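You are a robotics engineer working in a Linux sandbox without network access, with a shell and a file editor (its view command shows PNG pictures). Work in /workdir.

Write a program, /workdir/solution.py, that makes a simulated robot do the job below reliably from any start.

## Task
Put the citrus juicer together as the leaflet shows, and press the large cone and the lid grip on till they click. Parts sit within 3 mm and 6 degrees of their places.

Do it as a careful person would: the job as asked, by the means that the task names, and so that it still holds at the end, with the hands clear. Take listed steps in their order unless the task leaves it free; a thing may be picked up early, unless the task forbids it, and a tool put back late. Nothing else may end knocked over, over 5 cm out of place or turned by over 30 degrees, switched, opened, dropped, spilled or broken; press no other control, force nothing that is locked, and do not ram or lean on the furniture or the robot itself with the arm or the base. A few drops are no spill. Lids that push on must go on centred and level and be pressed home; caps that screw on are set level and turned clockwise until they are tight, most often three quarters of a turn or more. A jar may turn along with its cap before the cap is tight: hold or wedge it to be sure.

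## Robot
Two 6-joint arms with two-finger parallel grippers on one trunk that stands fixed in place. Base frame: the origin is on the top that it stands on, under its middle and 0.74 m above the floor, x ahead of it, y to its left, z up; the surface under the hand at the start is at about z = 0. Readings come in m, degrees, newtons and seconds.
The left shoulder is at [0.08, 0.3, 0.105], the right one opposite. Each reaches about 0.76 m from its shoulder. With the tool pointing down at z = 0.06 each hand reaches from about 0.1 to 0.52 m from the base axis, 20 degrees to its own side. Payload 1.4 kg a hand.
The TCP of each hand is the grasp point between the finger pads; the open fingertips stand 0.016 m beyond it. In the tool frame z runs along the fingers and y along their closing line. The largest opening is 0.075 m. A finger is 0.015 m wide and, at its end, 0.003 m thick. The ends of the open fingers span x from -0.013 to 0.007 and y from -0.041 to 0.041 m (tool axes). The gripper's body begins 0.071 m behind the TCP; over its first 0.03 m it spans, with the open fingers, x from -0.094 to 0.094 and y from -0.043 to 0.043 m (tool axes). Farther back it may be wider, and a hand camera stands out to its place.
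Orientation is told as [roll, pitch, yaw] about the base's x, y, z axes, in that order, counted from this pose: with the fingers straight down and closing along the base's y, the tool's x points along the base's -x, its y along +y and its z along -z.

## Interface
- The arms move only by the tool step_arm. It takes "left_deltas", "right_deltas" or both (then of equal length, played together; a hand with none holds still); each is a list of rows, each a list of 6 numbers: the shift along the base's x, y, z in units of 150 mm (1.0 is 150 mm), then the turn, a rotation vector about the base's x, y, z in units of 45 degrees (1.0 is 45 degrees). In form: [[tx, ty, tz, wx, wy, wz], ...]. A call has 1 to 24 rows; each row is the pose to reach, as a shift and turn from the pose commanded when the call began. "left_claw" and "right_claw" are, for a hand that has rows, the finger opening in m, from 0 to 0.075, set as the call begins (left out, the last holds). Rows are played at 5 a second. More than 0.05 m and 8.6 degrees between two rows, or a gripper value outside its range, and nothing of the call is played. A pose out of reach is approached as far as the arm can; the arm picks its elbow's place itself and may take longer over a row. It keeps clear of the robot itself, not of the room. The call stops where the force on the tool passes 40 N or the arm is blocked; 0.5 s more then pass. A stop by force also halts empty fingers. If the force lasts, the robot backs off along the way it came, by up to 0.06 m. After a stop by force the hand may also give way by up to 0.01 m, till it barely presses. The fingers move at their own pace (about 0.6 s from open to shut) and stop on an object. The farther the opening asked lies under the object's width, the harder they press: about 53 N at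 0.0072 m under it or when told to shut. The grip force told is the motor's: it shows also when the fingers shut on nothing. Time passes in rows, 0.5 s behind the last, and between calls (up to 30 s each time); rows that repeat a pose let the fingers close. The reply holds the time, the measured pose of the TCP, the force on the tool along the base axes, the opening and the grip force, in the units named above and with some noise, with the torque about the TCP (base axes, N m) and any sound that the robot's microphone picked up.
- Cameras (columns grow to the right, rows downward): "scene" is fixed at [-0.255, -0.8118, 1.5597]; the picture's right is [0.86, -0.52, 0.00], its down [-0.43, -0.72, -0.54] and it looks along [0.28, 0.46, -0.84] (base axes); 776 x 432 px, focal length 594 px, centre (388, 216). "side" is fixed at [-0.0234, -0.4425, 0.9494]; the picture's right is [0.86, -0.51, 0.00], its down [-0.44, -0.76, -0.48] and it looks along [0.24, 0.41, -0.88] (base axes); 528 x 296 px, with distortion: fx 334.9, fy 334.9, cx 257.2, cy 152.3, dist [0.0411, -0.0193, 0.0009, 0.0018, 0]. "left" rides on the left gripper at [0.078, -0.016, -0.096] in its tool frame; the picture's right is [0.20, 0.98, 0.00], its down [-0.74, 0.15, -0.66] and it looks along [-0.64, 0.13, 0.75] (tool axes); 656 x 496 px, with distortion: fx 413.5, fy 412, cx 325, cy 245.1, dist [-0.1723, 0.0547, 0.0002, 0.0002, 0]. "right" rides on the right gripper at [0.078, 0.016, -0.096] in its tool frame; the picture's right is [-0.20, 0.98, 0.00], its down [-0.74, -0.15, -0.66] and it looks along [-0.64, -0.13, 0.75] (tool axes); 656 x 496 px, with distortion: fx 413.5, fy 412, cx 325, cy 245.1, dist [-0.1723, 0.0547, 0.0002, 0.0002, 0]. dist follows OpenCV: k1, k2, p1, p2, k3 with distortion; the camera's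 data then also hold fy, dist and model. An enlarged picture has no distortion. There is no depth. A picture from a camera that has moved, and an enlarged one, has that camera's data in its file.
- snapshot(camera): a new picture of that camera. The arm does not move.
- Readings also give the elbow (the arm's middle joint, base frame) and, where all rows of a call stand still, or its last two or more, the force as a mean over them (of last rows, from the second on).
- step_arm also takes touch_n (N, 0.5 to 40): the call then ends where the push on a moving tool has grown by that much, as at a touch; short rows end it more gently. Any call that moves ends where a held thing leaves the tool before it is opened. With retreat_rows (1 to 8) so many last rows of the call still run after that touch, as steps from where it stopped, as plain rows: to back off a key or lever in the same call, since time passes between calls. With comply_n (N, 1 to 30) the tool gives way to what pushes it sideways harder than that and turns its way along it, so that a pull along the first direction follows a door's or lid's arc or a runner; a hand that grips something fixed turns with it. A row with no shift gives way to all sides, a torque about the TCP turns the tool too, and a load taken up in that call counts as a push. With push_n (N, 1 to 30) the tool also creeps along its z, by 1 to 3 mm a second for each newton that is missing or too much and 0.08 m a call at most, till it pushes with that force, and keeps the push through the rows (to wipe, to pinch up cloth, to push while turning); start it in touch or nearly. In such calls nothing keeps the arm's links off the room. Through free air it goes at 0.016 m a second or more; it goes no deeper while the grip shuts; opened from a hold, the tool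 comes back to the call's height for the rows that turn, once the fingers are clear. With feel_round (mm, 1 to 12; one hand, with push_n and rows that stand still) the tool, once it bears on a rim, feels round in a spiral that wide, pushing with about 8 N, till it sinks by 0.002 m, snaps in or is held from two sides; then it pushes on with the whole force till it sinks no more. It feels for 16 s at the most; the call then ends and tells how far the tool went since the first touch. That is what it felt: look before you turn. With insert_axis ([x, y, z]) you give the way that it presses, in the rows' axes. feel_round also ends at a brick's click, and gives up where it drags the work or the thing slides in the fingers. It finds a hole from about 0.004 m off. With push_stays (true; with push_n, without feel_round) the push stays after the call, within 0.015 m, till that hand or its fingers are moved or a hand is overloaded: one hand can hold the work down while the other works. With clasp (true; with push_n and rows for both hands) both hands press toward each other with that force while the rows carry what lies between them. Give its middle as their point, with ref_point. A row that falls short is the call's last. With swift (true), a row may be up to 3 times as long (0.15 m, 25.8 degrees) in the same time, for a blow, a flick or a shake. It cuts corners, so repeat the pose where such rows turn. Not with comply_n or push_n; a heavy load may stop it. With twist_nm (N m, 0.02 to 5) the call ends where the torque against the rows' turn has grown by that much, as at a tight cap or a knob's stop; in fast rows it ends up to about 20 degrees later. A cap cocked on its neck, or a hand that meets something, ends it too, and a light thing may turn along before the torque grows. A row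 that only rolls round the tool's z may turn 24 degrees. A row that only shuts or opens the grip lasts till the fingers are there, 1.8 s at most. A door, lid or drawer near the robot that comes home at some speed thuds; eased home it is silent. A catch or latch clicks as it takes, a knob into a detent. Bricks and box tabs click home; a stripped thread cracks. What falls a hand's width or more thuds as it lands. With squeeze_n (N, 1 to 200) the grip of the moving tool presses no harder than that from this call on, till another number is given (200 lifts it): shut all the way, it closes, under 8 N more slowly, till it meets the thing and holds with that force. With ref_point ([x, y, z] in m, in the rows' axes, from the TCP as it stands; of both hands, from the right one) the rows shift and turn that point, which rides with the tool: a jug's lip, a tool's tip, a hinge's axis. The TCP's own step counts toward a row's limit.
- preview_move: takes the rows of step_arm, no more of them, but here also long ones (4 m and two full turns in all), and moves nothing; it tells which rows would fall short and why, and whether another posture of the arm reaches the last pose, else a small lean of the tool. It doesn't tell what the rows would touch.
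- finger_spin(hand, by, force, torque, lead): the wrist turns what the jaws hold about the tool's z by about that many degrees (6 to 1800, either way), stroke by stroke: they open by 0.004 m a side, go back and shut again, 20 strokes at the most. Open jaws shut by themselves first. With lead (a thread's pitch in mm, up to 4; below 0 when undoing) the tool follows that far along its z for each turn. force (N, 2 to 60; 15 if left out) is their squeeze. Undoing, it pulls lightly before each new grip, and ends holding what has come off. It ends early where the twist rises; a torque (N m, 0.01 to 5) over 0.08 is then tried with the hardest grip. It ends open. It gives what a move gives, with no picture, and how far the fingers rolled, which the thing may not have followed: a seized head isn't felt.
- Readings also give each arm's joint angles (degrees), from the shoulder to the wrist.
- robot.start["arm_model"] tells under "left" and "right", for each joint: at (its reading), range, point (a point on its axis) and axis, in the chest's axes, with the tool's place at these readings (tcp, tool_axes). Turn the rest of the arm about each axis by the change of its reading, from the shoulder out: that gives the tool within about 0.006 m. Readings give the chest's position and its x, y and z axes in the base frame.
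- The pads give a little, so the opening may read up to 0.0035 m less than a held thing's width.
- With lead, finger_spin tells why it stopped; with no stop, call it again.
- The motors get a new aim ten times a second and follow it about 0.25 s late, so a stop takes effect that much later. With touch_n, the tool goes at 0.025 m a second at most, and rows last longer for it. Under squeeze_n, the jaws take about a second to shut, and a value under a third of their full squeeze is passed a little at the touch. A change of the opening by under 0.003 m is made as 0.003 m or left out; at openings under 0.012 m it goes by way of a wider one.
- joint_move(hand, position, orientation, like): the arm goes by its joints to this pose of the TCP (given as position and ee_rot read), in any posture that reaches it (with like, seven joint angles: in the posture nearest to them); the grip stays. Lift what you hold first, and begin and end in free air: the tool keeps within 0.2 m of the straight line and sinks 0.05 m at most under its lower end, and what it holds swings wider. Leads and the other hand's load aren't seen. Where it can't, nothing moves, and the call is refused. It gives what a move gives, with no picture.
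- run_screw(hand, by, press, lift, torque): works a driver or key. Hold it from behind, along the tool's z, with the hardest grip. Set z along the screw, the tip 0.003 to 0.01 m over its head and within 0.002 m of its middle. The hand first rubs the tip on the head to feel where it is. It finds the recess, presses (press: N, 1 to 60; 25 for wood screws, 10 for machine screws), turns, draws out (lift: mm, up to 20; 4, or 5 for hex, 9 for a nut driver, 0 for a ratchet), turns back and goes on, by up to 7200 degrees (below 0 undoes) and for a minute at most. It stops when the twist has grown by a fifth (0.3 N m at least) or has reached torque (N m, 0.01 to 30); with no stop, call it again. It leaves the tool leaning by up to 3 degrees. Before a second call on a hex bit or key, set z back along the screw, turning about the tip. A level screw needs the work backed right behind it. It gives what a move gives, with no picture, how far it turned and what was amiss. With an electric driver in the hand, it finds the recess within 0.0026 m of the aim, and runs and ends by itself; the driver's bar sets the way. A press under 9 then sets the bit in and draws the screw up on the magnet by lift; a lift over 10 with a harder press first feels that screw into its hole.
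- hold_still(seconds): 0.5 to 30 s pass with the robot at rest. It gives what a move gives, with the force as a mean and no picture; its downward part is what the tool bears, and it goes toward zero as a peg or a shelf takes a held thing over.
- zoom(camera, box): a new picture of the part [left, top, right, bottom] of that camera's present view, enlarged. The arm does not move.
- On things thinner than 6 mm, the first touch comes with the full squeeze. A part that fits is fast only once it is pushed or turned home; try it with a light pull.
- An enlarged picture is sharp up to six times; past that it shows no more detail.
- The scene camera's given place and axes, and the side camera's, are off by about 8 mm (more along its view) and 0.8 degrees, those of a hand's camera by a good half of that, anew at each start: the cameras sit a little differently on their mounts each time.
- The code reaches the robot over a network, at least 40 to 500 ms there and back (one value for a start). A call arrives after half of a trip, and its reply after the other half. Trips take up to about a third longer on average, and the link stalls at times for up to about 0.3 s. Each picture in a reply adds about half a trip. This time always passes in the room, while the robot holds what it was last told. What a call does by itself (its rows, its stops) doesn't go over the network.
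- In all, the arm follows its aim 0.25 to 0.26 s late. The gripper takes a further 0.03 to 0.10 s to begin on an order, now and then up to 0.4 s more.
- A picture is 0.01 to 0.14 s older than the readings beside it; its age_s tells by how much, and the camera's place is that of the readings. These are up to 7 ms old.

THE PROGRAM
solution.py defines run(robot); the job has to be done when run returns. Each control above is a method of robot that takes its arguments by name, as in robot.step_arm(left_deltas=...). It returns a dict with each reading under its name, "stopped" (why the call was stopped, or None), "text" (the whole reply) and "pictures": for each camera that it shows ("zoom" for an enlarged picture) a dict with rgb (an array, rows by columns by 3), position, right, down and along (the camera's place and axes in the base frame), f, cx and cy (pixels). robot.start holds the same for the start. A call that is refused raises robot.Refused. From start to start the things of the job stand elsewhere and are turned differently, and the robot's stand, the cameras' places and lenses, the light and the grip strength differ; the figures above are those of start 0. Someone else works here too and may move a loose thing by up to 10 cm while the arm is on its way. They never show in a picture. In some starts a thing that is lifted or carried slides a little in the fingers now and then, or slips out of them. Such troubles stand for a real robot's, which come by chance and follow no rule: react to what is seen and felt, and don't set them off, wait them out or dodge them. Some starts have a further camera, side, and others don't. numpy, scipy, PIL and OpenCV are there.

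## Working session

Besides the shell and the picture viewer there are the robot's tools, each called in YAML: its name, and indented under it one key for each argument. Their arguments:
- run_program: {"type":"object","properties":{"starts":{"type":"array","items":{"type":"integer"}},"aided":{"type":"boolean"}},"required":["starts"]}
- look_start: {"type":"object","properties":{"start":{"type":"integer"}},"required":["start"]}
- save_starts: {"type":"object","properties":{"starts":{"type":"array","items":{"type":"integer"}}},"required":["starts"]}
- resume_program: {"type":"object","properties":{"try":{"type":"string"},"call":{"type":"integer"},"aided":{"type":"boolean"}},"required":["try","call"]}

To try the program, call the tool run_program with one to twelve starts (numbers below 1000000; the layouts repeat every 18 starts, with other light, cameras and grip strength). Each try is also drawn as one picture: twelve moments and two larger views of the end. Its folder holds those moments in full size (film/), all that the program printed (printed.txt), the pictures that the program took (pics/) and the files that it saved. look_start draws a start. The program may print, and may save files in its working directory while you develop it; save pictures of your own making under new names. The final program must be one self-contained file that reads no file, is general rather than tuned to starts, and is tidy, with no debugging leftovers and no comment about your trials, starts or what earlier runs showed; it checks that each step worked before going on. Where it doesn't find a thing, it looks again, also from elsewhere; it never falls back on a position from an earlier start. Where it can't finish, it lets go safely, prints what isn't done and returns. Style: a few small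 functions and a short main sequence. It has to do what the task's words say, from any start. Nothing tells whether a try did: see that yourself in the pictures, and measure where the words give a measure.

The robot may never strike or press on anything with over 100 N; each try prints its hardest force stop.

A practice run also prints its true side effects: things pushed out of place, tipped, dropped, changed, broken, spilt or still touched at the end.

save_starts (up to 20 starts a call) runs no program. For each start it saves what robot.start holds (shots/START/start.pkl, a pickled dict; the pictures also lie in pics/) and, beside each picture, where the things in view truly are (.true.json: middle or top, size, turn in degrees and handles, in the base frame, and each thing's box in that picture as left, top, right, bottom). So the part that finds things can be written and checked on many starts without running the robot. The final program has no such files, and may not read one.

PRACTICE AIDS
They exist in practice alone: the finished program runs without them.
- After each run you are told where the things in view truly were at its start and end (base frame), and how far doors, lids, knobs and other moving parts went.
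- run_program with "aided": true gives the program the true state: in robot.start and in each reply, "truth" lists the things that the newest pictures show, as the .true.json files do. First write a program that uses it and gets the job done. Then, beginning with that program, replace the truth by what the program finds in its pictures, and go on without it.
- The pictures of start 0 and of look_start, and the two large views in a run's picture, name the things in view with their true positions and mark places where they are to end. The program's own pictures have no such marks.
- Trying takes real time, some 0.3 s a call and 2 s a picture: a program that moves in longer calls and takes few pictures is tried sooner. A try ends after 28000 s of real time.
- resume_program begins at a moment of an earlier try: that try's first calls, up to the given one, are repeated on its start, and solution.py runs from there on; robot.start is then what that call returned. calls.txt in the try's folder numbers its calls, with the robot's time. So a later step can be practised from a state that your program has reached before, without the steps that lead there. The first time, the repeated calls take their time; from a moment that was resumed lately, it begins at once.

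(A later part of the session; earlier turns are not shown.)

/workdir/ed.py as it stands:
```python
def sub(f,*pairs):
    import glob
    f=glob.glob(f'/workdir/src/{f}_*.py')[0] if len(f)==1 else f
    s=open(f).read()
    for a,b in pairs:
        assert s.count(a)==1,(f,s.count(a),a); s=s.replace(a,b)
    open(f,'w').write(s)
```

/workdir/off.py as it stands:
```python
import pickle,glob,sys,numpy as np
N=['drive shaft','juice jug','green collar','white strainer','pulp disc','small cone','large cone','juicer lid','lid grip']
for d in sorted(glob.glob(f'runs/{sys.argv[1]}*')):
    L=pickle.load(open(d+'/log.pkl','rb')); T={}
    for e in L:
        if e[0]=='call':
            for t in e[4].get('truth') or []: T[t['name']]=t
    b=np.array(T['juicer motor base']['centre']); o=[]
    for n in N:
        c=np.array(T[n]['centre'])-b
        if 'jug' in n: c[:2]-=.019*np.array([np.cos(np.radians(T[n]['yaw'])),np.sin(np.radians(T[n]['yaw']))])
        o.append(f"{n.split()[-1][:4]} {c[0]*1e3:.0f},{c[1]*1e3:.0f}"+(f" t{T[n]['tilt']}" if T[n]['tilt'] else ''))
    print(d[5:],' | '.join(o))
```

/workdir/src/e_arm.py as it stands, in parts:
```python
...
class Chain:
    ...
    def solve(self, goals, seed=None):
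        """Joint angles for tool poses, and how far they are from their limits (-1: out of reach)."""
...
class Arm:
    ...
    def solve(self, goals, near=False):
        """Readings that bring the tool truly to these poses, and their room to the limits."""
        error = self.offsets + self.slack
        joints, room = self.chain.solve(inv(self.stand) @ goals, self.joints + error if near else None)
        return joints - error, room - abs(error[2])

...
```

run_program:
  starts: [228,229,230,231,232,233,234,235,236,237,238,239]
  aided: true

```text
start 228: the program ran to its end; ended at 1226 s after 550 calls; force stops 0; side effects: none; picture: runs/037_start228/film.png
truly, at the start (base frame, m): juicer motor base middle [0.337, -0.003, 0.038], turned -7.0 degrees; drive shaft middle [0.255, 0.16, 0.062], turned -90.0 degrees; juice jug middle [0.272, 0.327, 0.051], turned -145.0 degrees; green collar middle [0.33, 0.125, 0.015], turned -168.0 degrees; white strainer middle [0.297, -0.355, 0.028], turned -90.0 degrees; pulp disc middle [0.465, 0.19, 0.017], turned -90.0 degrees; small cone middle [0.151, -0.118, 0.023], turned -153.0 degrees; juicer lid middle [0.445, -0.21, 0.045], turned -90.0 degrees; large cone middle [0.484, 0.307, 0.037], turned 11.0 degrees; lid grip middle [0.325, -0.219, 0.019], turned -13.0 degrees; blue drying board middle [0.375, 0.28, 0.017], turned -90.0 degrees; blue drying board middle [0.375, -0.28, 0.004], turned -90.0 degrees; red napkin middle [0.308, -0.572, 0.021], its own corners [[0.313, -0.552, 0.001], [0.404, -0.596, 0.002], [0.371, -0.49, 0.001], [0.207, -0.534, 0.001]], 33% lying open; juicer leaflet middle [0.665, -0.027, 0.133], turned -88.0 degrees
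truly, at the end (base frame, m): juicer motor base middle [0.337, -0.003, 0.038], turned -7.0 degrees; drive shaft middle [0.337, -0.003, 0.109], turned -64.0 degrees; juice jug middle [0.32, 0.006, 0.098], turned 152.0 degrees; green collar middle [0.337, -0.003, 0.109], turned -122.0 degrees; white strainer middle [0.337, -0.003, 0.14], turned -34.0 degrees; pulp disc middle [0.337, -0.003, 0.132], turned -122.0 degrees; small cone middle [0.337, -0.004, 0.163], turned -124.0 degrees; juicer lid middle [0.338, -0.003, 0.19], turned -62.0 degrees; large cone middle [0.337, -0.004, 0.172], turned -37.0 degrees; lid grip middle [0.338, -0.003, 0.225], turned 9.0 degrees; blue drying board middle [0.375, 0.28, 0.017], turned -90.0 degrees; blue drying board middle [0.375, -0.28, 0.004], turned -90.0 degrees; red napkin middle [0.308, -0.572, 0.021], its own corners [[0.313, -0.552, 0.001], [0.404, -0.596, 0.002], [0.371, -0.49, 0.001], [0.207, -0.534, 0.001]], 33% lying open
calls 550 t 1226.2 cpu 272

start 229: the program ran to its end; ended at 1228 s after 583 calls; force stops 0; side effects: none; picture: runs/037_start229/film.png
truly, at the start (base frame, m): juicer motor base middle [0.43, 0.009, 0.038], turned -177.0 degrees; drive shaft middle [0.251, 0.165, 0.062], turned -90.0 degrees; juice jug middle [0.289, 0.381, 0.051], turned 33.0 degrees; green collar middle [0.296, 0.187, 0.015], turned -82.0 degrees; white strainer middle [0.284, -0.345, 0.028], turned -92.0 degrees; pulp disc middle [0.461, 0.193, 0.017], turned -90.0 degrees; small cone middle [0.121, -0.13, 0.023], turned -23.0 degrees; juicer lid middle [0.437, -0.205, 0.045], turned -92.0 degrees; large cone middle [0.51, 0.344, 0.037], turned 155.0 degrees; lid grip middle [0.449,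 -0.437, 0.019], turned -76.0 degrees; blue drying board middle [0.371, 0.284, 0.017], turned -90.0 degrees; blue drying board middle [0.364, -0.273, 0.004], turned -92.0 degrees; red napkin middle [0.308, -0.572, 0.021], its own corners [[0.313, -0.552, 0.001], [0.404, -0.596, 0.002], [0.371, -0.49, 0.001], [0.207, -0.534, 0.001]], 33% lying open; juicer leaflet middle [0.652, 0.045, 0.133], turned -90.0 degrees
truly, at the end (base frame, m): juicer motor base middle [0.43, 0.009, 0.038], turned -177.0 degrees; drive shaft middle [0.431, 0.008, 0.109], turned -117.0 degrees; juice jug middle [0.448, 0.0, 0.098], turned -26.0 degrees; green collar middle [0.432, 0.008, 0.109], turned -113.0 degrees; white strainer middle [0.432, 0.008, 0.14], turned -45.0 degrees; pulp disc middle [0.432, 0.008, 0.132], turned -118.0 degrees; small cone middle [0.431, 0.008, 0.163], turned 64.0 degrees; juicer lid middle [0.431, 0.008, 0.19], turned -59.0 degrees; large cone middle [0.431, 0.008, 0.172], turned 123.0 degrees; lid grip middle [0.431, 0.008, 0.225], turned -12.0 degrees; blue drying board middle [0.371, 0.284, 0.017], turned -90.0 degrees; blue drying board middle [0.364, -0.273, 0.004], turned -92.0 degrees; red napkin middle [0.308, -0.572, 0.021], its own corners [[0.313, -0.552, 0.001], [0.404, -0.596, 0.002], [0.371, -0.49, 0.001], [0.207, -0.534, 0.001]], 33% lying open
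calls 583 t 1227.7 cpu 313

start 230: the program ran to its end; ended at 1218 s after 578 calls; force stops 0; side effects: none; picture: runs/037_start230/film.png
truly, at the start (base frame, m): juicer motor base middle [0.326, 0.215, 0.038], turned 4.0 degrees; drive shaft middle [0.244, 0.369, 0.062], turned -85.0 degrees; juice jug middle [0.228, 0.595, 0.051], turned 127.0 degrees; green collar middle [0.349, 0.356, 0.015], turned -132.0 degrees; white strainer middle [0.278, -0.158, 0.028], turned -90.0 degrees; pulp disc middle [0.451, 0.418, 0.017], turned -85.0 degrees; small cone middle [0.221, 0.076, 0.031], turned -116.0 degrees; juicer lid middle [0.425, -0.013, 0.045], turned -90.0 degrees; large cone middle [0.408, 0.629, 0.037], turned -73.0 degrees; lid grip middle [0.499, -0.174, 0.019], turned -96.0 degrees; red napkin middle [0.308, -0.372, 0.021], its own corners [[0.313, -0.352, 0.001], [0.404, -0.396, 0.002], [0.371, -0.29, 0.001], [0.207, -0.334, 0.001]], 33% lying open; blue drying board middle [0.353, 0.499, 0.017], turned -85.0 degrees; blue drying board middle [0.355, -0.083, 0.004], turned -90.0 degrees; juicer leaflet middle [0.654, 0.223, 0.133], turned -92.0 degrees
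truly, at the end (base frame, m): juicer motor base middle [0.326, 0.215, 0.038], turned 4.0 degrees; drive shaft middle [0.326, 0.215, 0.109], turned -119.0 degrees; juice jug middle [0.34, 0.228, 0.098], turned 46.0 degrees; green collar middle [0.326, 0.215, 0.109], turned -74.0 degrees; white strainer middle [0.326, 0.215, 0.14], turned -33.0 degrees; pulp disc middle [0.326, 0.216, 0.132], turned -115.0 degrees; small cone middle [0.326, 0.215, 0.163], turned -59.0 degrees; juicer lid middle [0.326, 0.216, 0.19], turned -61.0 degrees; large cone middle [0.326, 0.215, 0.172], turned -128.0 degrees; lid grip middle [0.326, 0.216, 0.225], turned -80.0 degrees; red napkin middle [0.308, -0.372, 0.021], its own corners [[0.313, -0.352, 0.001], [0.404, -0.396, 0.002], [0.371, -0.29, 0.001], [0.207, -0.334, 0.001]], 33% lying open; blue drying board middle [0.353, 0.499, 0.017], turned -85.0 degrees; blue drying board middle [0.355, -0.083, 0.004], turned -90.0 degrees; juicer leaflet middle [0.654, 0.223, 0.133], turned -92.0 degrees
the strainer has been moved; trying again
something keeps the fingers from the lid grip; trying again
calls 578 t 1217.5 cpu 282

start 231: the program ran to its end; ended at 1543 s after 649 calls; force stops 0; side effects: none; picture: runs/037_start231/film.png
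truly, at the start (base frame, m): juicer motor base middle [0.384, 0.007, 0.038], turned -21.0 degrees; drive shaft middle [0.253, 0.173, 0.062], turned -87.0 degrees; juice jug middle [0.224, 0.389, 0.051], turned 97.0 degrees; green collar middle [0.332, 0.198, 0.015], turned 7.0 degrees; white strainer middle [0.294, -0.362, 0.028], turned -89.0 degrees; pulp disc middle [0.461, 0.216, 0.017], turned -87.0 degrees; small cone middle [0.106, -0.137, 0.023], turned -118.0 degrees; juicer lid middle [0.439, -0.214, 0.045], turned -89.0 degrees; large cone middle [0.499, 0.42, 0.037], turned 111.0 degrees; lid grip middle [0.452, -0.348, 0.019], turned 39.0 degrees; blue drying board middle [0.37, -0.286, 0.004], turned -89.0 degrees; blue drying board middle [0.365, 0.3, 0.017], turned -87.0 degrees; red napkin middle [0.308, -0.572, 0.021], its own corners [[0.313, -0.552, 0.001], [0.404, -0.596, 0.002], [0.371, -0.49, 0.001], [0.207, -0.534, 0.001]], 33% lying open; juicer leaflet middle [0.674, 0.064, 0.133], turned -89.0 degrees
truly, at the end (base frame, m): juicer motor base middle [0.384, 0.007, 0.038], turned -21.0 degrees; drive shaft middle [0.384, 0.008, 0.109], turned -78.0 degrees; juice jug middle [0.403, 0.008, 0.098], turned 3.0 degrees; green collar middle [0.384, 0.008, 0.109], turned -14.0 degrees; white strainer middle [0.384, 0.008, 0.14], turned -31.0 degrees; pulp disc middle [0.384, 0.007, 0.132], turned -117.0 degrees; small cone middle [0.384, 0.008, 0.163], turned -78.0 degrees; juicer lid middle [0.384, 0.009, 0.19], turned -61.0 degrees; large cone middle [0.384, 0.008, 0.172], turned 47.0 degrees; lid grip middle [0.384, 0.009, 0.225], turned 83.0 degrees; blue drying board middle [0.365, 0.3, 0.017], turned -87.0 degrees; blue drying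 board middle [0.37, -0.286, 0.004], turned -89.0 degrees; red napkin middle [0.308, -0.572, 0.021], its own corners [[0.313, -0.552, 0.001], [0.404, -0.596, 0.002], [0.371, -0.49, 0.001], [0.207, -0.534, 0.001]], 33% lying open
calls 649 t 1543.2 cpu 310

start 232: the program ran to its end; ended at 2255 s after 871 calls; force stops 0; side effects: none; picture: runs/037_start232/film.png
truly, at the start (base frame, m): juicer motor base middle [0.385, 0.097, 0.038], turned -1.0 degrees; drive shaft middle [0.257, 0.276, 0.062], turned -89.0 degrees; juice jug middle [0.21, 0.475, 0.051], turned -51.0 degrees; green collar middle [0.324, 0.284, 0.015], turned -167.0 degrees; white strainer middle [0.263, -0.27, 0.028], turned 180.0 degrees; pulp disc middle [0.444, 0.313, 0.017], turned -136.0 degrees; small cone middle [0.232, -0.07, 0.031], turned 46.0 degrees; juicer lid middle [0.445, -0.11, 0.045], turned -90.0 degrees; large cone middle [0.527, 0.48, 0.037], turned -119.0 degrees; lid grip middle [0.494, -0.304, 0.019], turned 116.0 degrees; blue drying board middle [0.375, 0.398, 0.017], turned -89.0 degrees; blue drying board middle [0.375, -0.18, 0.004], turned -90.0 degrees; red napkin middle [0.308, -0.472, 0.021], its own corners [[0.313, -0.452, 0.001], [0.404, -0.496, 0.002], [0.371, -0.39, 0.001], [0.207, -0.434, 0.001]], 33% lying open; juicer leaflet middle [0.665, 0.123, 0.133], turned -93.0 degrees
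truly, at the end (base frame, m): juicer motor base middle [0.385, 0.097, 0.038], turned -1.0 degrees; drive shaft middle [0.386, 0.097, 0.109], turned -121.0 degrees; juice jug middle [0.371, 0.084, 0.098], turned -140.0 degrees; green collar middle [0.385, 0.097, 0.109], turned 164.0 degrees; white strainer middle [0.386, 0.097, 0.14], turned -120.0 degrees; pulp disc middle [0.387, 0.097, 0.132], turned -166.0 degrees; small cone middle [0.387, 0.097, 0.163], turned 119.0 degrees; juicer lid middle [0.387, 0.097, 0.19], turned -71.0 degrees; large cone middle [0.387, 0.097, 0.172], turned -176.0 degrees; lid grip middle [0.387, 0.097, 0.225], turned 162.0 degrees; red napkin middle [0.308, -0.472, 0.021], its own corners [[0.313, -0.452, 0.001], [0.404, -0.496, 0.002], [0.371, -0.39, 0.001], [0.207, -0.434, 0.001]], 33% lying open; blue drying board middle [0.375, 0.398, 0.017], turned -89.0 degrees; blue drying board middle [0.375, -0.18, 0.004], turned -90.0 degrees
the strainer slipped out; trying again
the strainer is not where it was; trying again
the strainer is not where it was; trying again
the strainer slipped out; trying again
something keeps the fingers from the strainer; trying again
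calls 871 t 2255.2 cpu 704

start 233: the program ran to its end; ended at 1166 s after 559 calls; force stops 0; side effects: none; picture: runs/037_start233/film.png
truly, at the start (base frame, m): juicer motor base middle [0.404, 0.005, 0.038], turned -107.0 degrees; drive shaft middle [0.23, 0.185, 0.062], turned -95.0 degrees; juice jug middle [0.29, 0.37, 0.051], turned 85.0 degrees; green collar middle [0.308, 0.204, 0.015], turned 123.0 degrees; white strainer middle [0.253, -0.377, 0.028], turned -89.0 degrees; pulp disc middle [0.442, 0.198, 0.017], turned -95.0 degrees; small cone middle [0.14, -0.147, 0.023], turned -23.0 degrees; juicer lid middle [0.445, -0.21, 0.045], turned -90.0 degrees; large cone middle [0.422, 0.309, 0.037], turned -101.0 degrees; lid grip middle [0.499, -0.354, 0.019], turned 148.0 degrees; blue drying board middle [0.36, 0.295, 0.017], turned -95.0 degrees; blue drying board middle [0.375, -0.28, 0.004], turned -90.0 degrees; red napkin middle [0.308, -0.572, 0.021], its own corners [[0.313, -0.552, 0.001], [0.404, -0.596, 0.002], [0.371, -0.49, 0.001], [0.207, -0.534, 0.001]], 33% lying open; juicer leaflet middle [0.66, 0.03, 0.133], turned -91.0 degrees
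truly, at the end (base frame, m): juicer motor base middle [0.404, 0.005, 0.038], turned -107.0 degrees; juice jug middle [0.422, 0.01, 0.098], turned 17.0 degrees; green collar middle [0.403, 0.005, 0.109], turned 102.0 degrees; white strainer middle [0.404, 0.005, 0.14], turned -16.0 degrees; pulp disc middle [0.404, 0.005, 0.132], turned -118.0 degrees; small cone middle [0.404, 0.004, 0.163], turned 10.0 degrees; juicer lid middle [0.404, 0.006, 0.19], turned -59.0 degrees; large cone middle [0.404, 0.004, 0.172], turned -145.0 degrees; lid grip middle [0.404, 0.006, 0.225], turned -168.0 degrees; blue drying board middle [0.36, 0.295, 0.017], turned -95.0 degrees; blue drying board middle [0.375, -0.28, 0.004], turned -90.0 degrees; red napkin middle [0.308, -0.572, 0.021], its own corners [[0.313, -0.552, 0.001], [0.404, -0.596, 0.002], [0.371, -0.49, 0.001], [0.207, -0.534, 0.001]], 33% lying open
calls 559 t 1165.6 cpu 304

start 234: the program ran to its end; ended at 1151 s after 594 calls; force stops 0; side effects: none; picture: runs/037_start234/film.png
truly, at the start (base frame, m): juicer motor base middle [0.399, -0.002, 0.038], turned -80.0 degrees; drive shaft middle [0.255, 0.159, 0.062], turned -85.0 degrees; juice jug middle [0.249, 0.348, 0.051], turned -111.0 degrees; green collar middle [0.325, 0.186, 0.015], turned 65.0 degrees; white strainer middle [0.297, -0.355, 0.028], turned -90.0 degrees; pulp disc middle [0.468, 0.221, 0.017], turned 10.0 degrees; small cone middle [0.202, -0.181, 0.03], turned 148.0 degrees; juicer lid middle [0.445, -0.21, 0.045], turned -90.0 degrees; large cone middle [0.418, 0.401, 0.037], turned -66.0 degrees; lid grip middle [0.445, -0.342, 0.019], turned -15.0 degrees; blue drying board middle [0.365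, 0.288, 0.017], turned -85.0 degrees; blue drying board middle [0.375, -0.28, 0.004], turned -90.0 degrees; red napkin middle [0.308, -0.572, 0.021], its own corners [[0.313, -0.552, 0.001], [0.404, -0.596, 0.002], [0.371, -0.49, 0.001], [0.207, -0.534, 0.001]], 33% lying open; juicer leaflet middle [0.669, -0.011, 0.133], turned -90.0 degrees
truly, at the end (base frame, m): juicer motor base middle [0.399, -0.002, 0.038], turned -80.0 degrees; drive shaft middle [0.399, -0.002, 0.109], turned -82.0 degrees; juice jug middle [0.379, -0.005, 0.098], turned -172.0 degrees; green collar middle [0.399, -0.002, 0.109], turned 39.0 degrees; white strainer middle [0.399, -0.002, 0.14], turned -33.0 degrees; pulp disc middle [0.398, -0.003, 0.132], turned -23.0 degrees; small cone middle [0.399, -0.003, 0.163], turned -142.0 degrees; juicer lid middle [0.399, -0.002, 0.19], turned -62.0 degrees; large cone middle [0.399, -0.003, 0.172], turned -134.0 degrees; lid grip middle [0.399, -0.002, 0.225], turned 41.0 degrees; blue drying board middle [0.375, -0.28, 0.004], turned -90.0 degrees; blue drying board middle [0.365, 0.288, 0.017], turned -85.0 degrees; red napkin middle [0.308, -0.572, 0.021], its own corners [[0.313, -0.552, 0.001], [0.404, -0.596, 0.002], [0.371, -0.49, 0.001], [0.207, -0.534, 0.001]], 33% lying open
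the jug is not where it was; trying again
calls 594 t 1151.0 cpu 286

start 235: the program ran to its end; ended at 1343 s after 637 calls; force stops 0; side effects: none; picture: runs/037_start235/film.png
truly, at the start (base frame, m): juicer motor base middle [0.395, 0.005, 0.038], turned -96.0 degrees; drive shaft middle [0.254, 0.17, 0.062], turned -89.0 degrees; juice jug middle [0.247, 0.408, 0.051], turned -62.0 degrees; green collar middle [0.336, 0.231, 0.015], turned 12.0 degrees; white strainer middle [0.293, -0.342, 0.028], turned -90.0 degrees; pulp disc middle [0.439, 0.161, 0.017], turned 177.0 degrees; small cone middle [0.216, -0.173, 0.031], turned -147.0 degrees; juicer lid middle [0.44, -0.196, 0.045], turned -90.0 degrees; large cone middle [0.415, 0.349, 0.037], turned -130.0 degrees; lid grip middle [0.528, -0.453, 0.016], turned 1.0 degrees; blue drying board middle [0.372, 0.292, 0.017], turned -89.0 degrees; blue drying board middle [0.371, -0.266, 0.004], turned -90.0 degrees; red napkin middle [0.308, -0.572, 0.021], its own corners [[0.313, -0.552, 0.001], [0.404, -0.596, 0.002], [0.371, -0.49, 0.001], [0.207, -0.534, 0.001]], 33% lying open; juicer leaflet middle [0.665, -0.033, 0.133], turned -93.0 degrees
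truly, at the end (base frame, m): juicer motor base middle [0.395, 0.005, 0.038], turned -96.0 degrees; juice jug middle [0.387, -0.011, 0.098], turned -116.0 degrees; green collar middle [0.395, 0.005, 0.109], turned -13.0 degrees; white strainer middle [0.395, 0.005, 0.14], turned -24.0 degrees; pulp disc middle [0.396, 0.005, 0.132], turned 162.0 degrees; small cone middle [0.395, 0.004, 0.163], turned -154.0 degrees; juicer lid middle [0.395, 0.006, 0.19], turned -56.0 degrees; large cone middle [0.395, 0.004, 0.172], turned 178.0 degrees; lid grip middle [0.395, 0.006, 0.225], turned 55.0 degrees; blue drying board middle [0.372, 0.292, 0.017], turned -89.0 degrees; blue drying board middle [0.371, -0.266, 0.004], turned -90.0 degrees; red napkin middle [0.308, -0.572, 0.021], its own corners [[0.313, -0.552, 0.001], [0.404, -0.596, 0.002], [0.371, -0.49, 0.001], [0.207, -0.534, 0.001]], 33% lying open
the collar slipped out; trying again
calls 637 t 1343.4 cpu 384

start 236: the program ran to its end; ended at 1098 s after 557 calls; force stops 0; side effects: none; picture: runs/037_start236/film.png
truly, at the start (base frame, m): juicer motor base middle [0.341, 0.015, 0.038], turned -10.0 degrees; drive shaft middle [0.247, 0.176, 0.062], turned -91.0 degrees; juice jug middle [0.239, 0.431, 0.051], turned -145.0 degrees; green collar middle [0.331, 0.25, 0.015], turned -131.0 degrees; white strainer middle [0.297, -0.355, 0.028], turned -90.0 degrees; pulp disc middle [0.462, 0.183, 0.017], turned 7.0 degrees; small cone middle [0.101, -0.123, 0.023], turned 151.0 degrees; juicer lid middle [0.445, -0.21, 0.045], turned -90.0 degrees; large cone middle [0.434, 0.392, 0.037], turned 112.0 degrees; lid grip middle [0.486, -0.334, 0.019], turned -73.0 degrees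; blue drying board middle [0.369, 0.294, 0.017], turned -91.0 degrees; blue drying board middle [0.375, -0.28, 0.004], turned -90.0 degrees; red napkin middle [0.308, -0.572, 0.021], its own corners [[0.313, -0.552, 0.001], [0.404, -0.596, 0.002], [0.371, -0.49, 0.001], [0.207, -0.534, 0.001]], 33% lying open; juicer leaflet middle [0.672, 0.073, 0.133], turned -91.0 degrees
truly, at the end (base frame, m): juicer motor base middle [0.341, 0.015, 0.038], turned -10.0 degrees; drive shaft middle [0.341, 0.014, 0.109], turned -133.0 degrees; juice jug middle [0.327, 0.027, 0.098], turned 138.0 degrees; green collar middle [0.341, 0.014, 0.109], turned -161.0 degrees; white strainer middle [0.341, 0.014, 0.14], turned -34.0 degrees; pulp disc middle [0.34, 0.014, 0.132], turned -25.0 degrees; small cone middle [0.34, 0.014, 0.163], turned -131.0 degrees; juicer lid middle [0.34, 0.015, 0.19], turned -62.0 degrees; large cone middle [0.34, 0.014, 0.172], turned 51.0 degrees; lid grip middle [0.34, 0.015, 0.225], turned -29.0 degrees; blue drying board middle [0.375, -0.28, 0.004], turned -90.0 degrees; blue drying board middle [0.369, 0.294, 0.017], turned -91.0 degrees; red napkin middle [0.308, -0.572, 0.021], its own corners [[0.313, -0.552, 0.001], [0.404, -0.596, 0.002], [0.371, -0.49, 0.001], [0.207, -0.534, 0.001]], 33% lying open
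the collar is not where it was; trying again
calls 557 t 1098.1 cpu 289

start 237: the program ran to its end; ended at 1228 s after 609 calls; force stops 0; side effects: none; picture: runs/037_start237/film.png
truly, at the start (base frame, m): juicer motor base middle [0.332, -0.038, 0.038], turned -100.0 degrees; drive shaft middle [0.18, 0.141, 0.062], turned -94.0 degrees; juice jug middle [0.24, 0.361, 0.051], turned -16.0 degrees; green collar middle [0.275, 0.19, 0.015], turned -138.0 degrees; white strainer middle [0.228, -0.41, 0.028], turned -91.0 degrees; pulp disc middle [0.384, 0.167, 0.017], turned 83.0 degrees; small cone middle [0.15, -0.197, 0.031], turned -19.0 degrees; juicer lid middle [0.379, -0.268, 0.045], turned -91.0 degrees; large cone middle [0.495, 0.325, 0.034], turned 78.0 degrees; lid grip middle [0.437, -0.414, 0.019], turned 98.0 degrees; blue drying board middle [0.308, 0.252, 0.017], turned -94.0 degrees; blue drying board middle [0.307, -0.336, 0.004], turned -91.0 degrees; juicer leaflet middle [0.612, -0.014, 0.133], turned -89.0 degrees; red napkin middle [0.258, -0.622, 0.021], its own corners [[0.263, -0.602, 0.001], [0.354, -0.646, 0.002], [0.321, -0.54, 0.001], [0.157, -0.584, 0.001]], 33% lying open
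truly, at the end (base frame, m): juicer motor base middle [0.332, -0.038, 0.038], turned -100.0 degrees; drive shaft middle [0.332, -0.038, 0.109], turned -105.0 degrees; juice jug middle [0.326, -0.056, 0.098], turned -110.0 degrees; green collar middle [0.332, -0.038, 0.109], turned -179.0 degrees; white strainer middle [0.332, -0.038, 0.14], turned -22.0 degrees; pulp disc middle [0.332, -0.038, 0.132], turned 63.0 degrees; small cone middle [0.333, -0.038, 0.163], turned 15.0 degrees; juicer lid middle [0.332, -0.038, 0.19], turned -66.0 degrees; large cone middle [0.333, -0.038, 0.172], turned 24.0 degrees; lid grip middle [0.332, -0.038, 0.225], turned 153.0 degrees; blue drying board middle [0.307, -0.336, 0.004], turned -91.0 degrees; blue drying board middle [0.308, 0.252, 0.017], turned -94.0 degrees; red napkin middle [0.258, -0.622, 0.021], its own corners [[0.263, -0.602, 0.001], [0.354, -0.646, 0.002], [0.321, -0.54, 0.001], [0.157, -0.584, 0.001]], 33% lying open
the collar is not where it was; trying again
calls 609 t 1228.2 cpu 308

start 238: the program ran to its end; ended at 1044 s after 515 calls; force stops 0; side effects: none; picture: runs/037_start238/film.png
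truly, at the start (base frame, m): juicer motor base middle [0.364, -0.011, 0.038], turned -85.0 degrees; drive shaft middle [0.233, 0.163, 0.062], turned -93.0 degrees; juice jug middle [0.269, 0.397, 0.051], turned -24.0 degrees; green collar middle [0.316, 0.2, 0.015], turned 11.0 degrees; white strainer middle [0.297, -0.355, 0.028], turned -90.0 degrees; pulp disc middle [0.445, 0.182, 0.017], turned -93.0 degrees; small cone middle [0.192, -0.147, 0.028], turned -143.0 degrees; juicer lid middle [0.445, -0.21, 0.045], turned -90.0 degrees; large cone middle [0.504, 0.304, 0.037], turned 8.0 degrees; lid grip middle [0.554, -0.381, 0.015], turned 113.0 degrees; blue drying board middle [0.36, 0.277, 0.017], turned -93.0 degrees; blue drying board middle [0.375, -0.28, 0.004], turned -90.0 degrees; red napkin middle [0.308, -0.572, 0.021], its own corners [[0.313, -0.552, 0.001], [0.404, -0.596, 0.002], [0.371, -0.49, 0.001], [0.207, -0.534, 0.001]], 33% lying open; juicer leaflet middle [0.653, -0.013, 0.133], turned -90.0 degrees
truly, at the end (base frame, m): juicer motor base middle [0.364, -0.011, 0.038], turned -85.0 degrees; drive shaft middle [0.364, -0.011, 0.109], turned -89.0 degrees; juice jug middle [0.356, -0.028, 0.098], turned -116.0 degrees; green collar middle [0.364, -0.011, 0.109], turned -16.0 degrees; white strainer middle [0.364, -0.011, 0.14], turned -47.0 degrees; pulp disc middle [0.364, -0.011, 0.132], turned -130.0 degrees; small cone middle [0.363, -0.011, 0.163], turned -91.0 degrees; juicer lid middle [0.365, -0.012, 0.19], turned -63.0 degrees; large cone middle [0.363, -0.011, 0.172], turned -40.0 degrees; lid grip middle [0.365, -0.012, 0.225], turned 148.0 degrees; blue drying board middle [0.36, 0.277, 0.017], turned -93.0 degrees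; blue drying board middle [0.375, -0.28, 0.004], turned -90.0 degrees; red napkin middle [0.308, -0.572, 0.021], its own corners [[0.313, -0.552, 0.001], [0.404, -0.596, 0.002], [0.371, -0.49, 0.001], [0.207, -0.534, 0.001]], 33% lying open
calls 515 t 1044.4 cpu 262

start 239: the program ran to its end; ended at 1510 s after 625 calls; force stops 0; side effects: none; picture: runs/037_start239/film.png
truly, at the start (base frame, m): juicer motor base middle [0.409, 0.009, 0.038], turned 179.0 degrees; drive shaft middle [0.255, 0.16, 0.062], turned -90.0 degrees; juice jug middle [0.249, 0.368, 0.051], turned 121.0 degrees; green collar middle [0.345, 0.137, 0.015], turned 111.0 degrees; white strainer middle [0.287, -0.338, 0.028], turned -89.0 degrees; pulp disc middle [0.465, 0.19, 0.017], turned -90.0 degrees; small cone middle [0.148, -0.134, 0.023], turned 88.0 degrees; juicer lid middle [0.432, -0.19, 0.045], turned -89.0 degrees; large cone middle [0.558, 0.294, 0.034], turned 105.0 degrees; lid grip middle [0.448, -0.466, 0.011], turned 165.0 degrees; blue drying board middle [0.375, 0.28, 0.017], turned -90.0 degrees; blue drying board middle [0.364, -0.261, 0.004], turned -89.0 degrees; red napkin middle [0.308, -0.572, 0.021], its own corners [[0.313, -0.552, 0.001], [0.404, -0.596, 0.002], [0.371, -0.49, 0.001], [0.207, -0.534, 0.001]], 33% lying open; juicer leaflet middle [0.669, 0.004, 0.133], turned -88.0 degrees
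truly, at the end (base frame, m): juicer motor base middle [0.409, 0.009, 0.038], turned 179.0 degrees; drive shaft middle [0.408, 0.008, 0.109], turned -60.0 degrees; juice jug middle [0.422, 0.021, 0.098], turned 44.0 degrees; white strainer middle [0.408, 0.009, 0.14], turned -28.0 degrees; pulp disc middle [0.408, 0.009, 0.132], turned -114.0 degrees; small cone middle [0.408, 0.008, 0.163], turned 119.0 degrees; juicer lid middle [0.408, 0.008, 0.19], turned -55.0 degrees; large cone middle [0.408, 0.008, 0.172], turned 73.0 degrees; lid grip middle [0.408, 0.008, 0.225], turned 129.0 degrees; blue drying board middle [0.364, -0.261, 0.004], turned -89.0 degrees; blue drying board middle [0.375, 0.28, 0.017], turned -90.0 degrees; red napkin middle [0.308, -0.572, 0.021], its own corners [[0.313, -0.552, 0.001], [0.404, -0.596, 0.002], [0.371, -0.49, 0.001], [0.207, -0.534, 0.001]], 33% lying open
the pulp disc is not where it was; trying again
the large cone slipped out; trying again
the lid grip slipped out; trying again
calls 625 t 1510.4 cpu 555
```

```bash
cd /workdir; python off.py 037; python sm.py 037 | cut -c1-260; python t72.py 037 | grep -v "^    "
```

```text
037_start228 shaf 0,0 | jug -0,0 | coll 0,0 | stra 0,0 | disc 0,0 | cone 0,-1 | cone 0,-1 | lid 1,0 | grip 1,0
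037_start229 shaf 1,-1 | jug 1,-1 | coll 2,-1 | stra 2,-1 | disc 2,-1 | cone 1,-1 | cone 1,-1 | lid 1,-1 | grip 1,-1
037_start230 shaf 0,0 | jug 1,-1 | coll 0,0 | stra 0,0 | disc 0,1 | cone 0,0 | cone 0,0 | lid 0,1 | grip 0,1
037_start231 shaf 0,1 t1 | jug 0,0 | coll 0,1 | stra 0,1 | disc 0,0 | cone 0,1 | cone 0,1 | lid 0,2 | grip 0,2
037_start232 shaf 1,0 t1 | jug 1,-1 | coll 0,0 | stra 1,0 | disc 2,0 | cone 2,0 | cone 2,0 | lid 2,0 | grip 2,0
037_start233 shaf 0,0 t1 | jug -0,-1 | coll -1,0 | stra 0,0 | disc 0,0 | cone 0,-1 | cone 0,-1 | lid 0,1 | grip 0,1
037_start234 shaf 0,0 | jug -1,-0 | coll 0,0 | stra 0,0 | disc -1,-1 | cone 0,-1 | cone 0,-1 | lid 0,0 | grip 0,0
037_start235 shaf 0,0 | jug 0,1 | coll 0,0 | stra 0,0 | disc 1,0 | cone 0,-1 | cone 0,-1 | lid 0,1 | grip 0,1
037_start236 shaf 0,-1 t1 | jug 0,-1 | coll 0,-1 | stra 0,-1 | disc -1,-1 | cone -1,-1 | cone -1,-1 | lid -1,0 | grip -1,0
037_start237 shaf 0,0 t1 | jug 0,-0 | coll 0,0 | stra 0,0 | disc 0,0 | cone 1,0 | cone 1,0 | lid 0,0 | grip 0,0
037_start238 shaf 0,0 t1 | jug 0,0 | coll 0,0 | stra 0,0 | disc 0,0 | cone -1,0 | cone -1,0 | lid 1,-1 | grip 1,-1
037_start239 shaf -1,-1 | jug -1,-1 | coll -1,-1 | stra -1,0 | disc -1,0 | cone -1,-1 | cone -1,-1 | lid -1,-1 | grip -1,-1
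037_start228 #550 t1226 | shaft l v 0.1 0.4 | jug l 0.4 v 1.6 1.6 | collar l v 9.0 v 0.7 0.4 | strainer r v 1.6 1.2 | pulp disc l v 2.0 0.6 | small cone l v 1.8 1.3 | large cone l 1.3 v P *snap#411 | lid r v 0.9 1.3 | lid grip r 0.9 v P *snap#523
037_start229 #583 t1228 | shaft l v 0.2 0.3 | jug l 0.4 v 1.4 1.9 | collar l v 53.1 v 53.5 v 0.7 0.3 | strainer r v 2.2 0.7 | pulp disc l v 1.4 0.7 | small cone l v~~~~ 1.3 1.3 | large cone l 1.1 v P *snap#442 | lid r v 1.3 0.8 | lid grip r 0.3 v P *snap#562
037_start230 #578 t1218 | shaft l v 1.1 0.3 | jug l 0.4 v 0.9 2.5 | collar l v 0.9 0.3 | strainer l 
   !#212 the strainer has been moved
   | strainer l v 2.4 0.7 | pulp disc l v 0.9 0.4 | small cone l v~~ 1.7 1.1 | large cone l 1.1 v P *snap#399 | lid l v 3.1 0.6 | lid grip l 
   !#494 something keeps the fingers from the lid grip
   | lid grip l 2.4 v P *snap#538
037_start231 #649 t1543 | shaft l v 0.4 0.2 | jug l 0.2 v 1.0 1.5 | collar l v 0.8 0.4 | strainer r v 2.4 1.2 | pulp disc l v 0.9 0.7 | small cone l v~~~~~~~~ 1.2 1.2 | large cone l 1.4 v P *snap#488 | lid r v 0.7 1.6 | lid grip r 1.2 v P *snap#611
037_start232 #871 t2255 | shaft l v 0.2 0.4 | jug l 0.4 v 1.1 1.9 | collar l v 0.9 0.2 | strainer r 
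   !#223 the strainer slipped out
   
   !#229 the strainer is not where it was
   
   !#315 the strainer is not where it was
   | strainer l 
   !#427 the strainer slipped out
   | strainer l 
   !#449 something keeps the fingers from the strainer
   | strainer l v 8.3 v 2.4 0.7 | pulp disc l v 1.5 0.5 | small cone l v~~~~ 1.5 1.2 | large cone l 1.4 v P *snap#696 | lid l v 1.4 0.8 | lid grip r 0.6 v P *snap#831
037_start233 #559 t1166 | shaft l v 0.4 0.4 | jug l 0.4 v 1.8 1.2 | collar l v 1.6 0.8 | strainer r v 3.8 1.6 | pulp disc l v 1.7 0.7 | small cone l v 2.0 1.5 | large cone l 1.4 v P *snap#416 | lid r v 0.9 0.4 | lid grip r 0.8 v P *snap#537
037_start234 #594 t1151 | shaft l v 0.4 0.6 | jug l 
   !#94 the jug is not where it was
   | jug l 0.6 v 1.1 1.6 | collar l v 1.1 0.9 | strainer r v 3.1 1.4 | pulp disc l v 0.9 0.7 | small cone l v 2.1 1.6 | large cone l 1.6 v P *snap#444 | lid r v 1.1 0.9 | lid grip r 0.7 v P *snap#572
037_start235 #637 t1343 | shaft l v 0.4 0.5 | jug l 0.5 v 1.7 1.6 | collar l 
   !#157 the collar slipped out
   | collar l v 1.3 0.3 | strainer r v 3.7 1.7 | pulp disc l v 2.0 0.7 | small cone r v~~~~~~~~~~~ 1.5 1.4 | large cone l 1.2 v v P *snap#453 | lid r v 0.5 0.6 | lid grip r REGRASP lay | lid grip r 0.4 v P *snap#600
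037_start236 #557 t1098 | shaft l v 0.4 0.4 | jug l 0.4 v 1.4 2.2 | collar l 
   !#151 the collar is not where it was
   | collar l v 0.5 0.4 | strainer r v 3.0 1.5 | pulp disc l v 1.2 0.7 | small cone l v~~~ 1.5 1.3 | large cone l 1.2 v P *snap#415 | lid r v 2.0 1.9 | lid grip r 0.8 v P *snap#525
037_start237 #609 t1228 | shaft r v 0.2 0.7 | jug l 0.7 v 1.5 1.4 | collar l 
   !#172 the collar is not where it was
   | collar l v 0.4 0.5 | strainer r v 3.5 1.9 | pulp disc l v 2.6 0.9 | small cone r v~ 2.1 1.6 | large cone l 1.8 v P *snap#454 | lid r v 2.3 2.3 | lid grip r 1.8 v P *snap#579
037_start238 #515 t1044 | shaft l v 0.2 0.2 | jug l 0.2 v 2.1 1.0 | collar l v 0.6 0.5 | strainer r v 2.9 0.9 | pulp disc l v 1.6 0.5 | small cone l v 2.0 1.4 | large cone l 1.2 v P *snap#380 | lid r v 2.9 0.7 | lid grip r 0.7 v P *snap#493
037_start239 #625 t1510 | shaft l v 0.2 0.4 | jug l 0.3 v 1.6 1.5 | collar l v 0.7 0.1 | strainer r v 2.4 0.9 | pulp disc l 
   !#287 the pulp disc is not where it was
   | pulp disc l v 1.0 0.6 | small cone l v 2.0 1.3 | large cone l 
   !#406 the large cone slipped out
   | large cone l 1.6 v P *snap#448 | lid r v 1.5 0.6 | lid grip r REGRASP lay 
   !#530 the lid grip slipped out
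   | lid grip r REGRASP lay | lid grip r 0.8 v P *snap#603
jug 12 cams [ 0 12] true rms 0.46 est rms 0.31 err rms 0.38 z 1.34 1.06 true tilt [10  2]
collar 12 cams [ 0  0 12] true rms 0.2 est rms 0.28 err rms 0.31 z 1.32 1.1 true tilt [12]
strainer 12 cams [0 5 7] true rms 0.35 est rms 0.35 err rms 0.47 z 1.16 1.17 true tilt [11  1]
pulp disc 12 cams [ 0 10  2] true rms 0.35 est rms 0.24 err rms 0.39 z 1.12 1.14 true tilt [12]
small cone 12 cams [ 0  0 12] true rms 0.5 est rms 0.23 err rms 0.52 z 1.1 1.13 true tilt [12]
```

```bash
cd /workdir && cat > rp.py <<'E'
# linear replay of the filter with other noise models
import pickle,glob,sys,numpy as np,collections
from scipy.linalg import block_diag
np.set_printoptions(precision=2,suppress=True,linewidth=200)
DEG=np.pi/180; norm=np.linalg.norm
def load(run): return {f.split('/')[1][-3:]:pickle.load(open(f,'rb')) for f in sorted(glob.glob(f'runs/{run}_*/ops.pkl'))}
class Model:
    """default: what the program did, without the gauge pictures"""
    gauge=False
    def widen(s,slots,spread,keep,who): s.F.widen(slots,spread,keep)
    def noise(s,R,meta): return R
    def event(s,words,probe): pass
    def nudged(s): pass
class Filter:
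    def __init__(s,cov,slots): s.cov,s.slots,s.d=cov.copy(),slots,np.zeros(len(cov))
    def widen(s,slots,spread,keep=1.):
        s.cov[slots]*=keep; s.cov[:,slots]*=keep; s.cov[slots,slots]+=np.square(spread); s.d[slots]*=keep
    def update(s,H,miss,R):
        T=H@s.cov@H.T+R; K=np.linalg.solve(T,H@s.cov).T; s.d+=K@(miss-H@s.d); s.cov-=K@T@K.T; s.cov=(s.cov+s.cov.T)/2
    def surprise(s,H,miss,R): m=miss-H@s.d; return m@np.linalg.solve(H@s.cov@H.T+R,m)
def replay(ops,M):
    out=[]; F=None; meta=None; M.phase=''; M.part=''; M.ingauge=False; M.probe={}
    for i,o in enumerate(ops):
        k=o[0]
        if k=='init': F=M.F=Filter(o[1],o[2]); M.names={int(v[0]):n for n,v in o[2].items()}
        elif F is None: continue
        elif k=='widen':
            if 'gauge' in o[4] and o[4][0]=='gauge' and not M.gauge: continue
            M.widen(o[1],o[2],o[3],o[4])
        elif k=='transfer':
            T=np.eye(len(F.cov)); T[o[1]]+=o[2]; F.cov=T@F.cov@T.T; F.d=T@F.d
        elif k=='meas':
            meta=o[4]; j=i+1
            while ops[j][0]=='widen' or (ops[j][0]=='say' and 'SURPRISE' in ops[j][1]): j+=1
            if ops[j][0]!='update':
                R=M.noise(o[3],meta)
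                if R is not None and F.surprise(o[1].astype(float),o[2],R)<20 and (M.gauge or not M.ingauge): F.update(o[1].astype(float),o[2],R)
        elif k=='update':
            R=o[3] if len(o[2])==3 else M.noise(o[3],meta)
            if R is not None and (M.gauge or not M.ingauge): F.update(o[1].astype(float),o[2],R)
            F.d-=o[4]
        elif k=='say':
            s=o[1]
            if s.startswith('=='):
                w=s.split()[1:]; M.probe=o[2] or M.probe
                if w[0]=='plan': M.part=' '.join(s.split(' tilt ')[0].split()[2:-1])
                for n,p in (o[2] or {}).items():
                    if p['age']<12:
                        e=(p['Rb']@p['est']+(p['J']@F.d)[:3]-p['true'])*1e3; C=p['J']@F.cov@p['J'].T
                        out.append((M.part,M.phase,w[0],n,e,np.sqrt(np.diag(C)[:2].mean())*1e3,p['true']*1e3))
                M.ingauge=w[0]=='gauge'
                M.event(w,o[2]); M.phase=w[0]
            elif s.startswith('#'): M.nudged()
    return out
KEYS=[('strainer','centre','release','strainer'),('pulp disc','centre','release','pulp disc'),('small cone','centre','release','small cone'),('large cone','centre','release','large cone'),('large cone','centre','release','strainer'),('lid','centre','release','lid'),('lid grip','centre','release','lid grip'),('large cone','gauge','gauged','large cone'),('large cone','gauge','gauged','strainer')]
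def score(D,cls,label='',keys=KEYS,**k):
    R=collections.defaultdict(list)
    for n,ops in D.items():
        M=cls(); M.__dict__.update(k)
        for r in replay(ops,M): R[r[:4]].append(np.r_[r[4],r[5]])
    print(f'{label or cls.__name__:14}',' '.join(f'{np.sqrt((np.array(R[key])[:,:2]**2).mean()):.2f}({np.array(R[key])[:,3].mean():.2f})' if R[key] else '   -      ' for key in keys),k or '')
    return R
if __name__=='__main__':
    D=load('037'); print(' '*14,' '.join(f'{k[0][:5]}/{k[3][:4]:4}' for k in KEYS))
    score(D,Model); R=score(D,Model,gauge=True)
    for k in KEYS: print(k,np.array(R[k]).mean(0),np.array(R[k]).std(0))
E
time python rp.py
```

```text
               strai/stra pulp /pulp small/smal large/larg large/stra lid/lid  lid g/lid  large/larg large/stra
Model          0.76(0.59) 0.63(0.63) 0.96(0.54) 0.96(0.73) 0.80(0.63) 0.78(0.68) 0.82(0.84) 0.95(0.91) 0.81(0.61) 
Model          0.76(0.59) 0.63(0.63) 0.96(0.54) 0.96(0.73) 0.80(0.63) 0.75(0.60) 0.80(0.81) 0.74(0.52) 0.62(0.47) {'gauge': True}
('strainer', 'centre', 'release', 'strainer') [0.04 0.24 0.73 0.59] [0.92 0.51 0.32 0.16]
('pulp disc', 'centre', 'release', 'pulp disc') [0.14 0.53 0.84 0.63] [0.59 0.38 0.25 0.09]
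('small cone', 'centre', 'release', 'small cone') [-0.24  1.11  1.03  0.54] [0.54 0.54 0.27 0.09]
('large cone', 'centre', 'release', 'large cone') [-0.1   0.88  0.66  0.73] [0.92 0.48 0.29 0.09]
('large cone', 'centre', 'release', 'strainer') [-0.05  0.81  0.66  0.63] [0.61 0.5  0.2  0.03]
('lid', 'centre', 'release', 'lid') [-0.2   0.43  0.45  0.6 ] [0.73 0.61 0.44 0.07]
('lid grip', 'centre', 'release', 'lid grip') [ 0.05  0.46 -0.2   0.81] [0.79 0.65 0.39 0.07]
('large cone', 'gauge', 'gauged', 'large cone') [-0.24  0.63  0.56  0.52] [0.63 0.48 0.14 0.01]
('large cone', 'gauge', 'gauged', 'strainer') [-0.12  0.63  0.63  0.47] [0.43 0.42 0.11 0.01]
real	0m2.398s
user	0m4.178s
sys	0m0.072s
```

```bash
cd /workdir && python - <<'E'
from ed import sub
sub('rp.py',("e=(p['Rb']@p['est']+","e=(yawonly(p['Rb'])@p['est']+"),("class Model:","""def yawonly(R):
    a=np.arctan2(R[1,0],R[0,0]); return np.array([[np.cos(a),-np.sin(a),0],[np.sin(a),np.cos(a),0],[0,0,1]])
class Model:"""))
E
python rp.py; python t62.py 037 | tail -26 | head -17; grep -n "lies_at" src/*.py
```

```text
               strai/stra pulp /pulp small/smal large/larg large/stra lid/lid  lid g/lid  large/larg large/stra
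Model          0.65(0.59) 0.54(0.63) 0.83(0.54) 0.69(0.73) 0.64(0.63) 0.52(0.68) 0.63(0.84) 0.71(0.91) 0.64(0.61) 
Model          0.65(0.59) 0.54(0.63) 0.83(0.54) 0.69(0.73) 0.64(0.63) 0.56(0.60) 0.64(0.81) 0.54(0.52) 0.46(0.47) {'gauge': True}
('strainer', 'centre', 'release', 'strainer') [ 0.07 -0.08  0.73  0.59] [0.72 0.57 0.33 0.16]
('pulp disc', 'centre', 'release', 'pulp disc') [0.14 0.2  0.84 0.63] [0.6  0.41 0.25 0.09]
('small cone', 'centre', 'release', 'small cone') [-0.23  0.71  1.03  0.54] [0.63 0.64 0.27 0.09]
('large cone', 'centre', 'release', 'large cone') [-0.12  0.43  0.66  0.73] [0.73 0.47 0.29 0.09]
('large cone', 'centre', 'release', 'strainer') [-0.06  0.45  0.66  0.63] [0.61 0.48 0.2  0.03]
('lid', 'centre', 'release', 'lid') [-0.24 -0.01  0.45  0.6 ] [0.45 0.6  0.44 0.07]
('lid grip', 'centre', 'release', 'lid grip') [-0.06  0.08 -0.19  0.81] [0.58 0.68 0.39 0.07]
('large cone', 'gauge', 'gauged', 'large cone') [-0.26  0.19  0.56  0.52] [0.56 0.41 0.14 0.01]
('large cone', 'gauge', 'gauged', 'strainer') [-0.14  0.26  0.63  0.47] [0.47 0.35 0.11 0.01]
('shaft', 'shaft') 12 true [ 0.  -0.2] est [ 0.1 -0.2] est-true [ 0.1 -0. ] [0.6 0.4]
('jug', 'base') 12 true [0. 0.] est [0. 0.] est-true [0. 0.] [0. 0.]
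('jug', 'jug') 12 true [ 0.2 -0.6] est [ 0.1 -0. ] est-true [-0.1  0.6] [0.6 0.3]
('collar', 'base') 12 true [0. 0.] est [0. 0.] est-true [0. 0.] [0. 0.]
('collar', 'collar') 12 true [ 0.1 -0.3] est [ 0.1 -0.2] est-true [0.  0.1] [0.6 0.4]
('strainer', 'base') 12 true [0. 0.] est [0. 0.] est-true [0. 0.] [0. 0.]
('strainer', 'strainer') 12 true [0.1 0.2] est [ 0.3 -0. ] est-true [ 0.2 -0.2] [0.7 0.5]
('pulp disc', 'strainer') 12 true [0.  0.1] est [-0.1  0.5] est-true [-0.1  0.4] [0.3 0.4]
('pulp disc', 'pulp disc') 12 true [ 0.2 -0.2] est [0.4 0. ] est-true [0.2 0.2] [0.6 0.4]
('small cone', 'strainer') 12 true [ 0.2 -0.1] est [-0.   0.4] est-true [-0.3  0.5] [0.7 0.6]
('small cone', 'small cone') 12 true [-0.1 -0.7] est [-0.3 -0. ] est-true [-0.2  0.6] [0.6 0.6]
('large cone', 'strainer') 12 true [ 0.1 -0.2] est [-0.   0.2] est-true [-0.1  0.4] [0.6 0.5]
('large cone', 'large cone') 12 true [ 0.1 -0.4] est [ 0.1 -0.1] est-true [-0.   0.4] [0.7 0.5]
('lid', 'strainer') 12 true [ 0.  -0.1] est [-0.  0.] est-true [-0.   0.1] [0.5 0.6]
('lid', 'lid') 12 true [0.3 0.1] est [0.1 0. ] est-true [-0.2 -0. ] [0.5 0.6]
('lid grip', 'strainer') 12 true [ 0.2 -0.1] est [0.1 0.3] est-true [-0.1  0.4] [0.5 0.7]
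('lid grip', 'lid grip') 12 true [0.2 0.1] est [0.3 0.1] est-true [0. 0.] [0.6 0.7]
src/d_belief.py:87:    def lies_at(self, height, give, level=None):
src/g_search.py:66:        part.lies_at(*(0, .0005, .2 * DEG) if part is cell.base else (BOARD / 2, .004))
```

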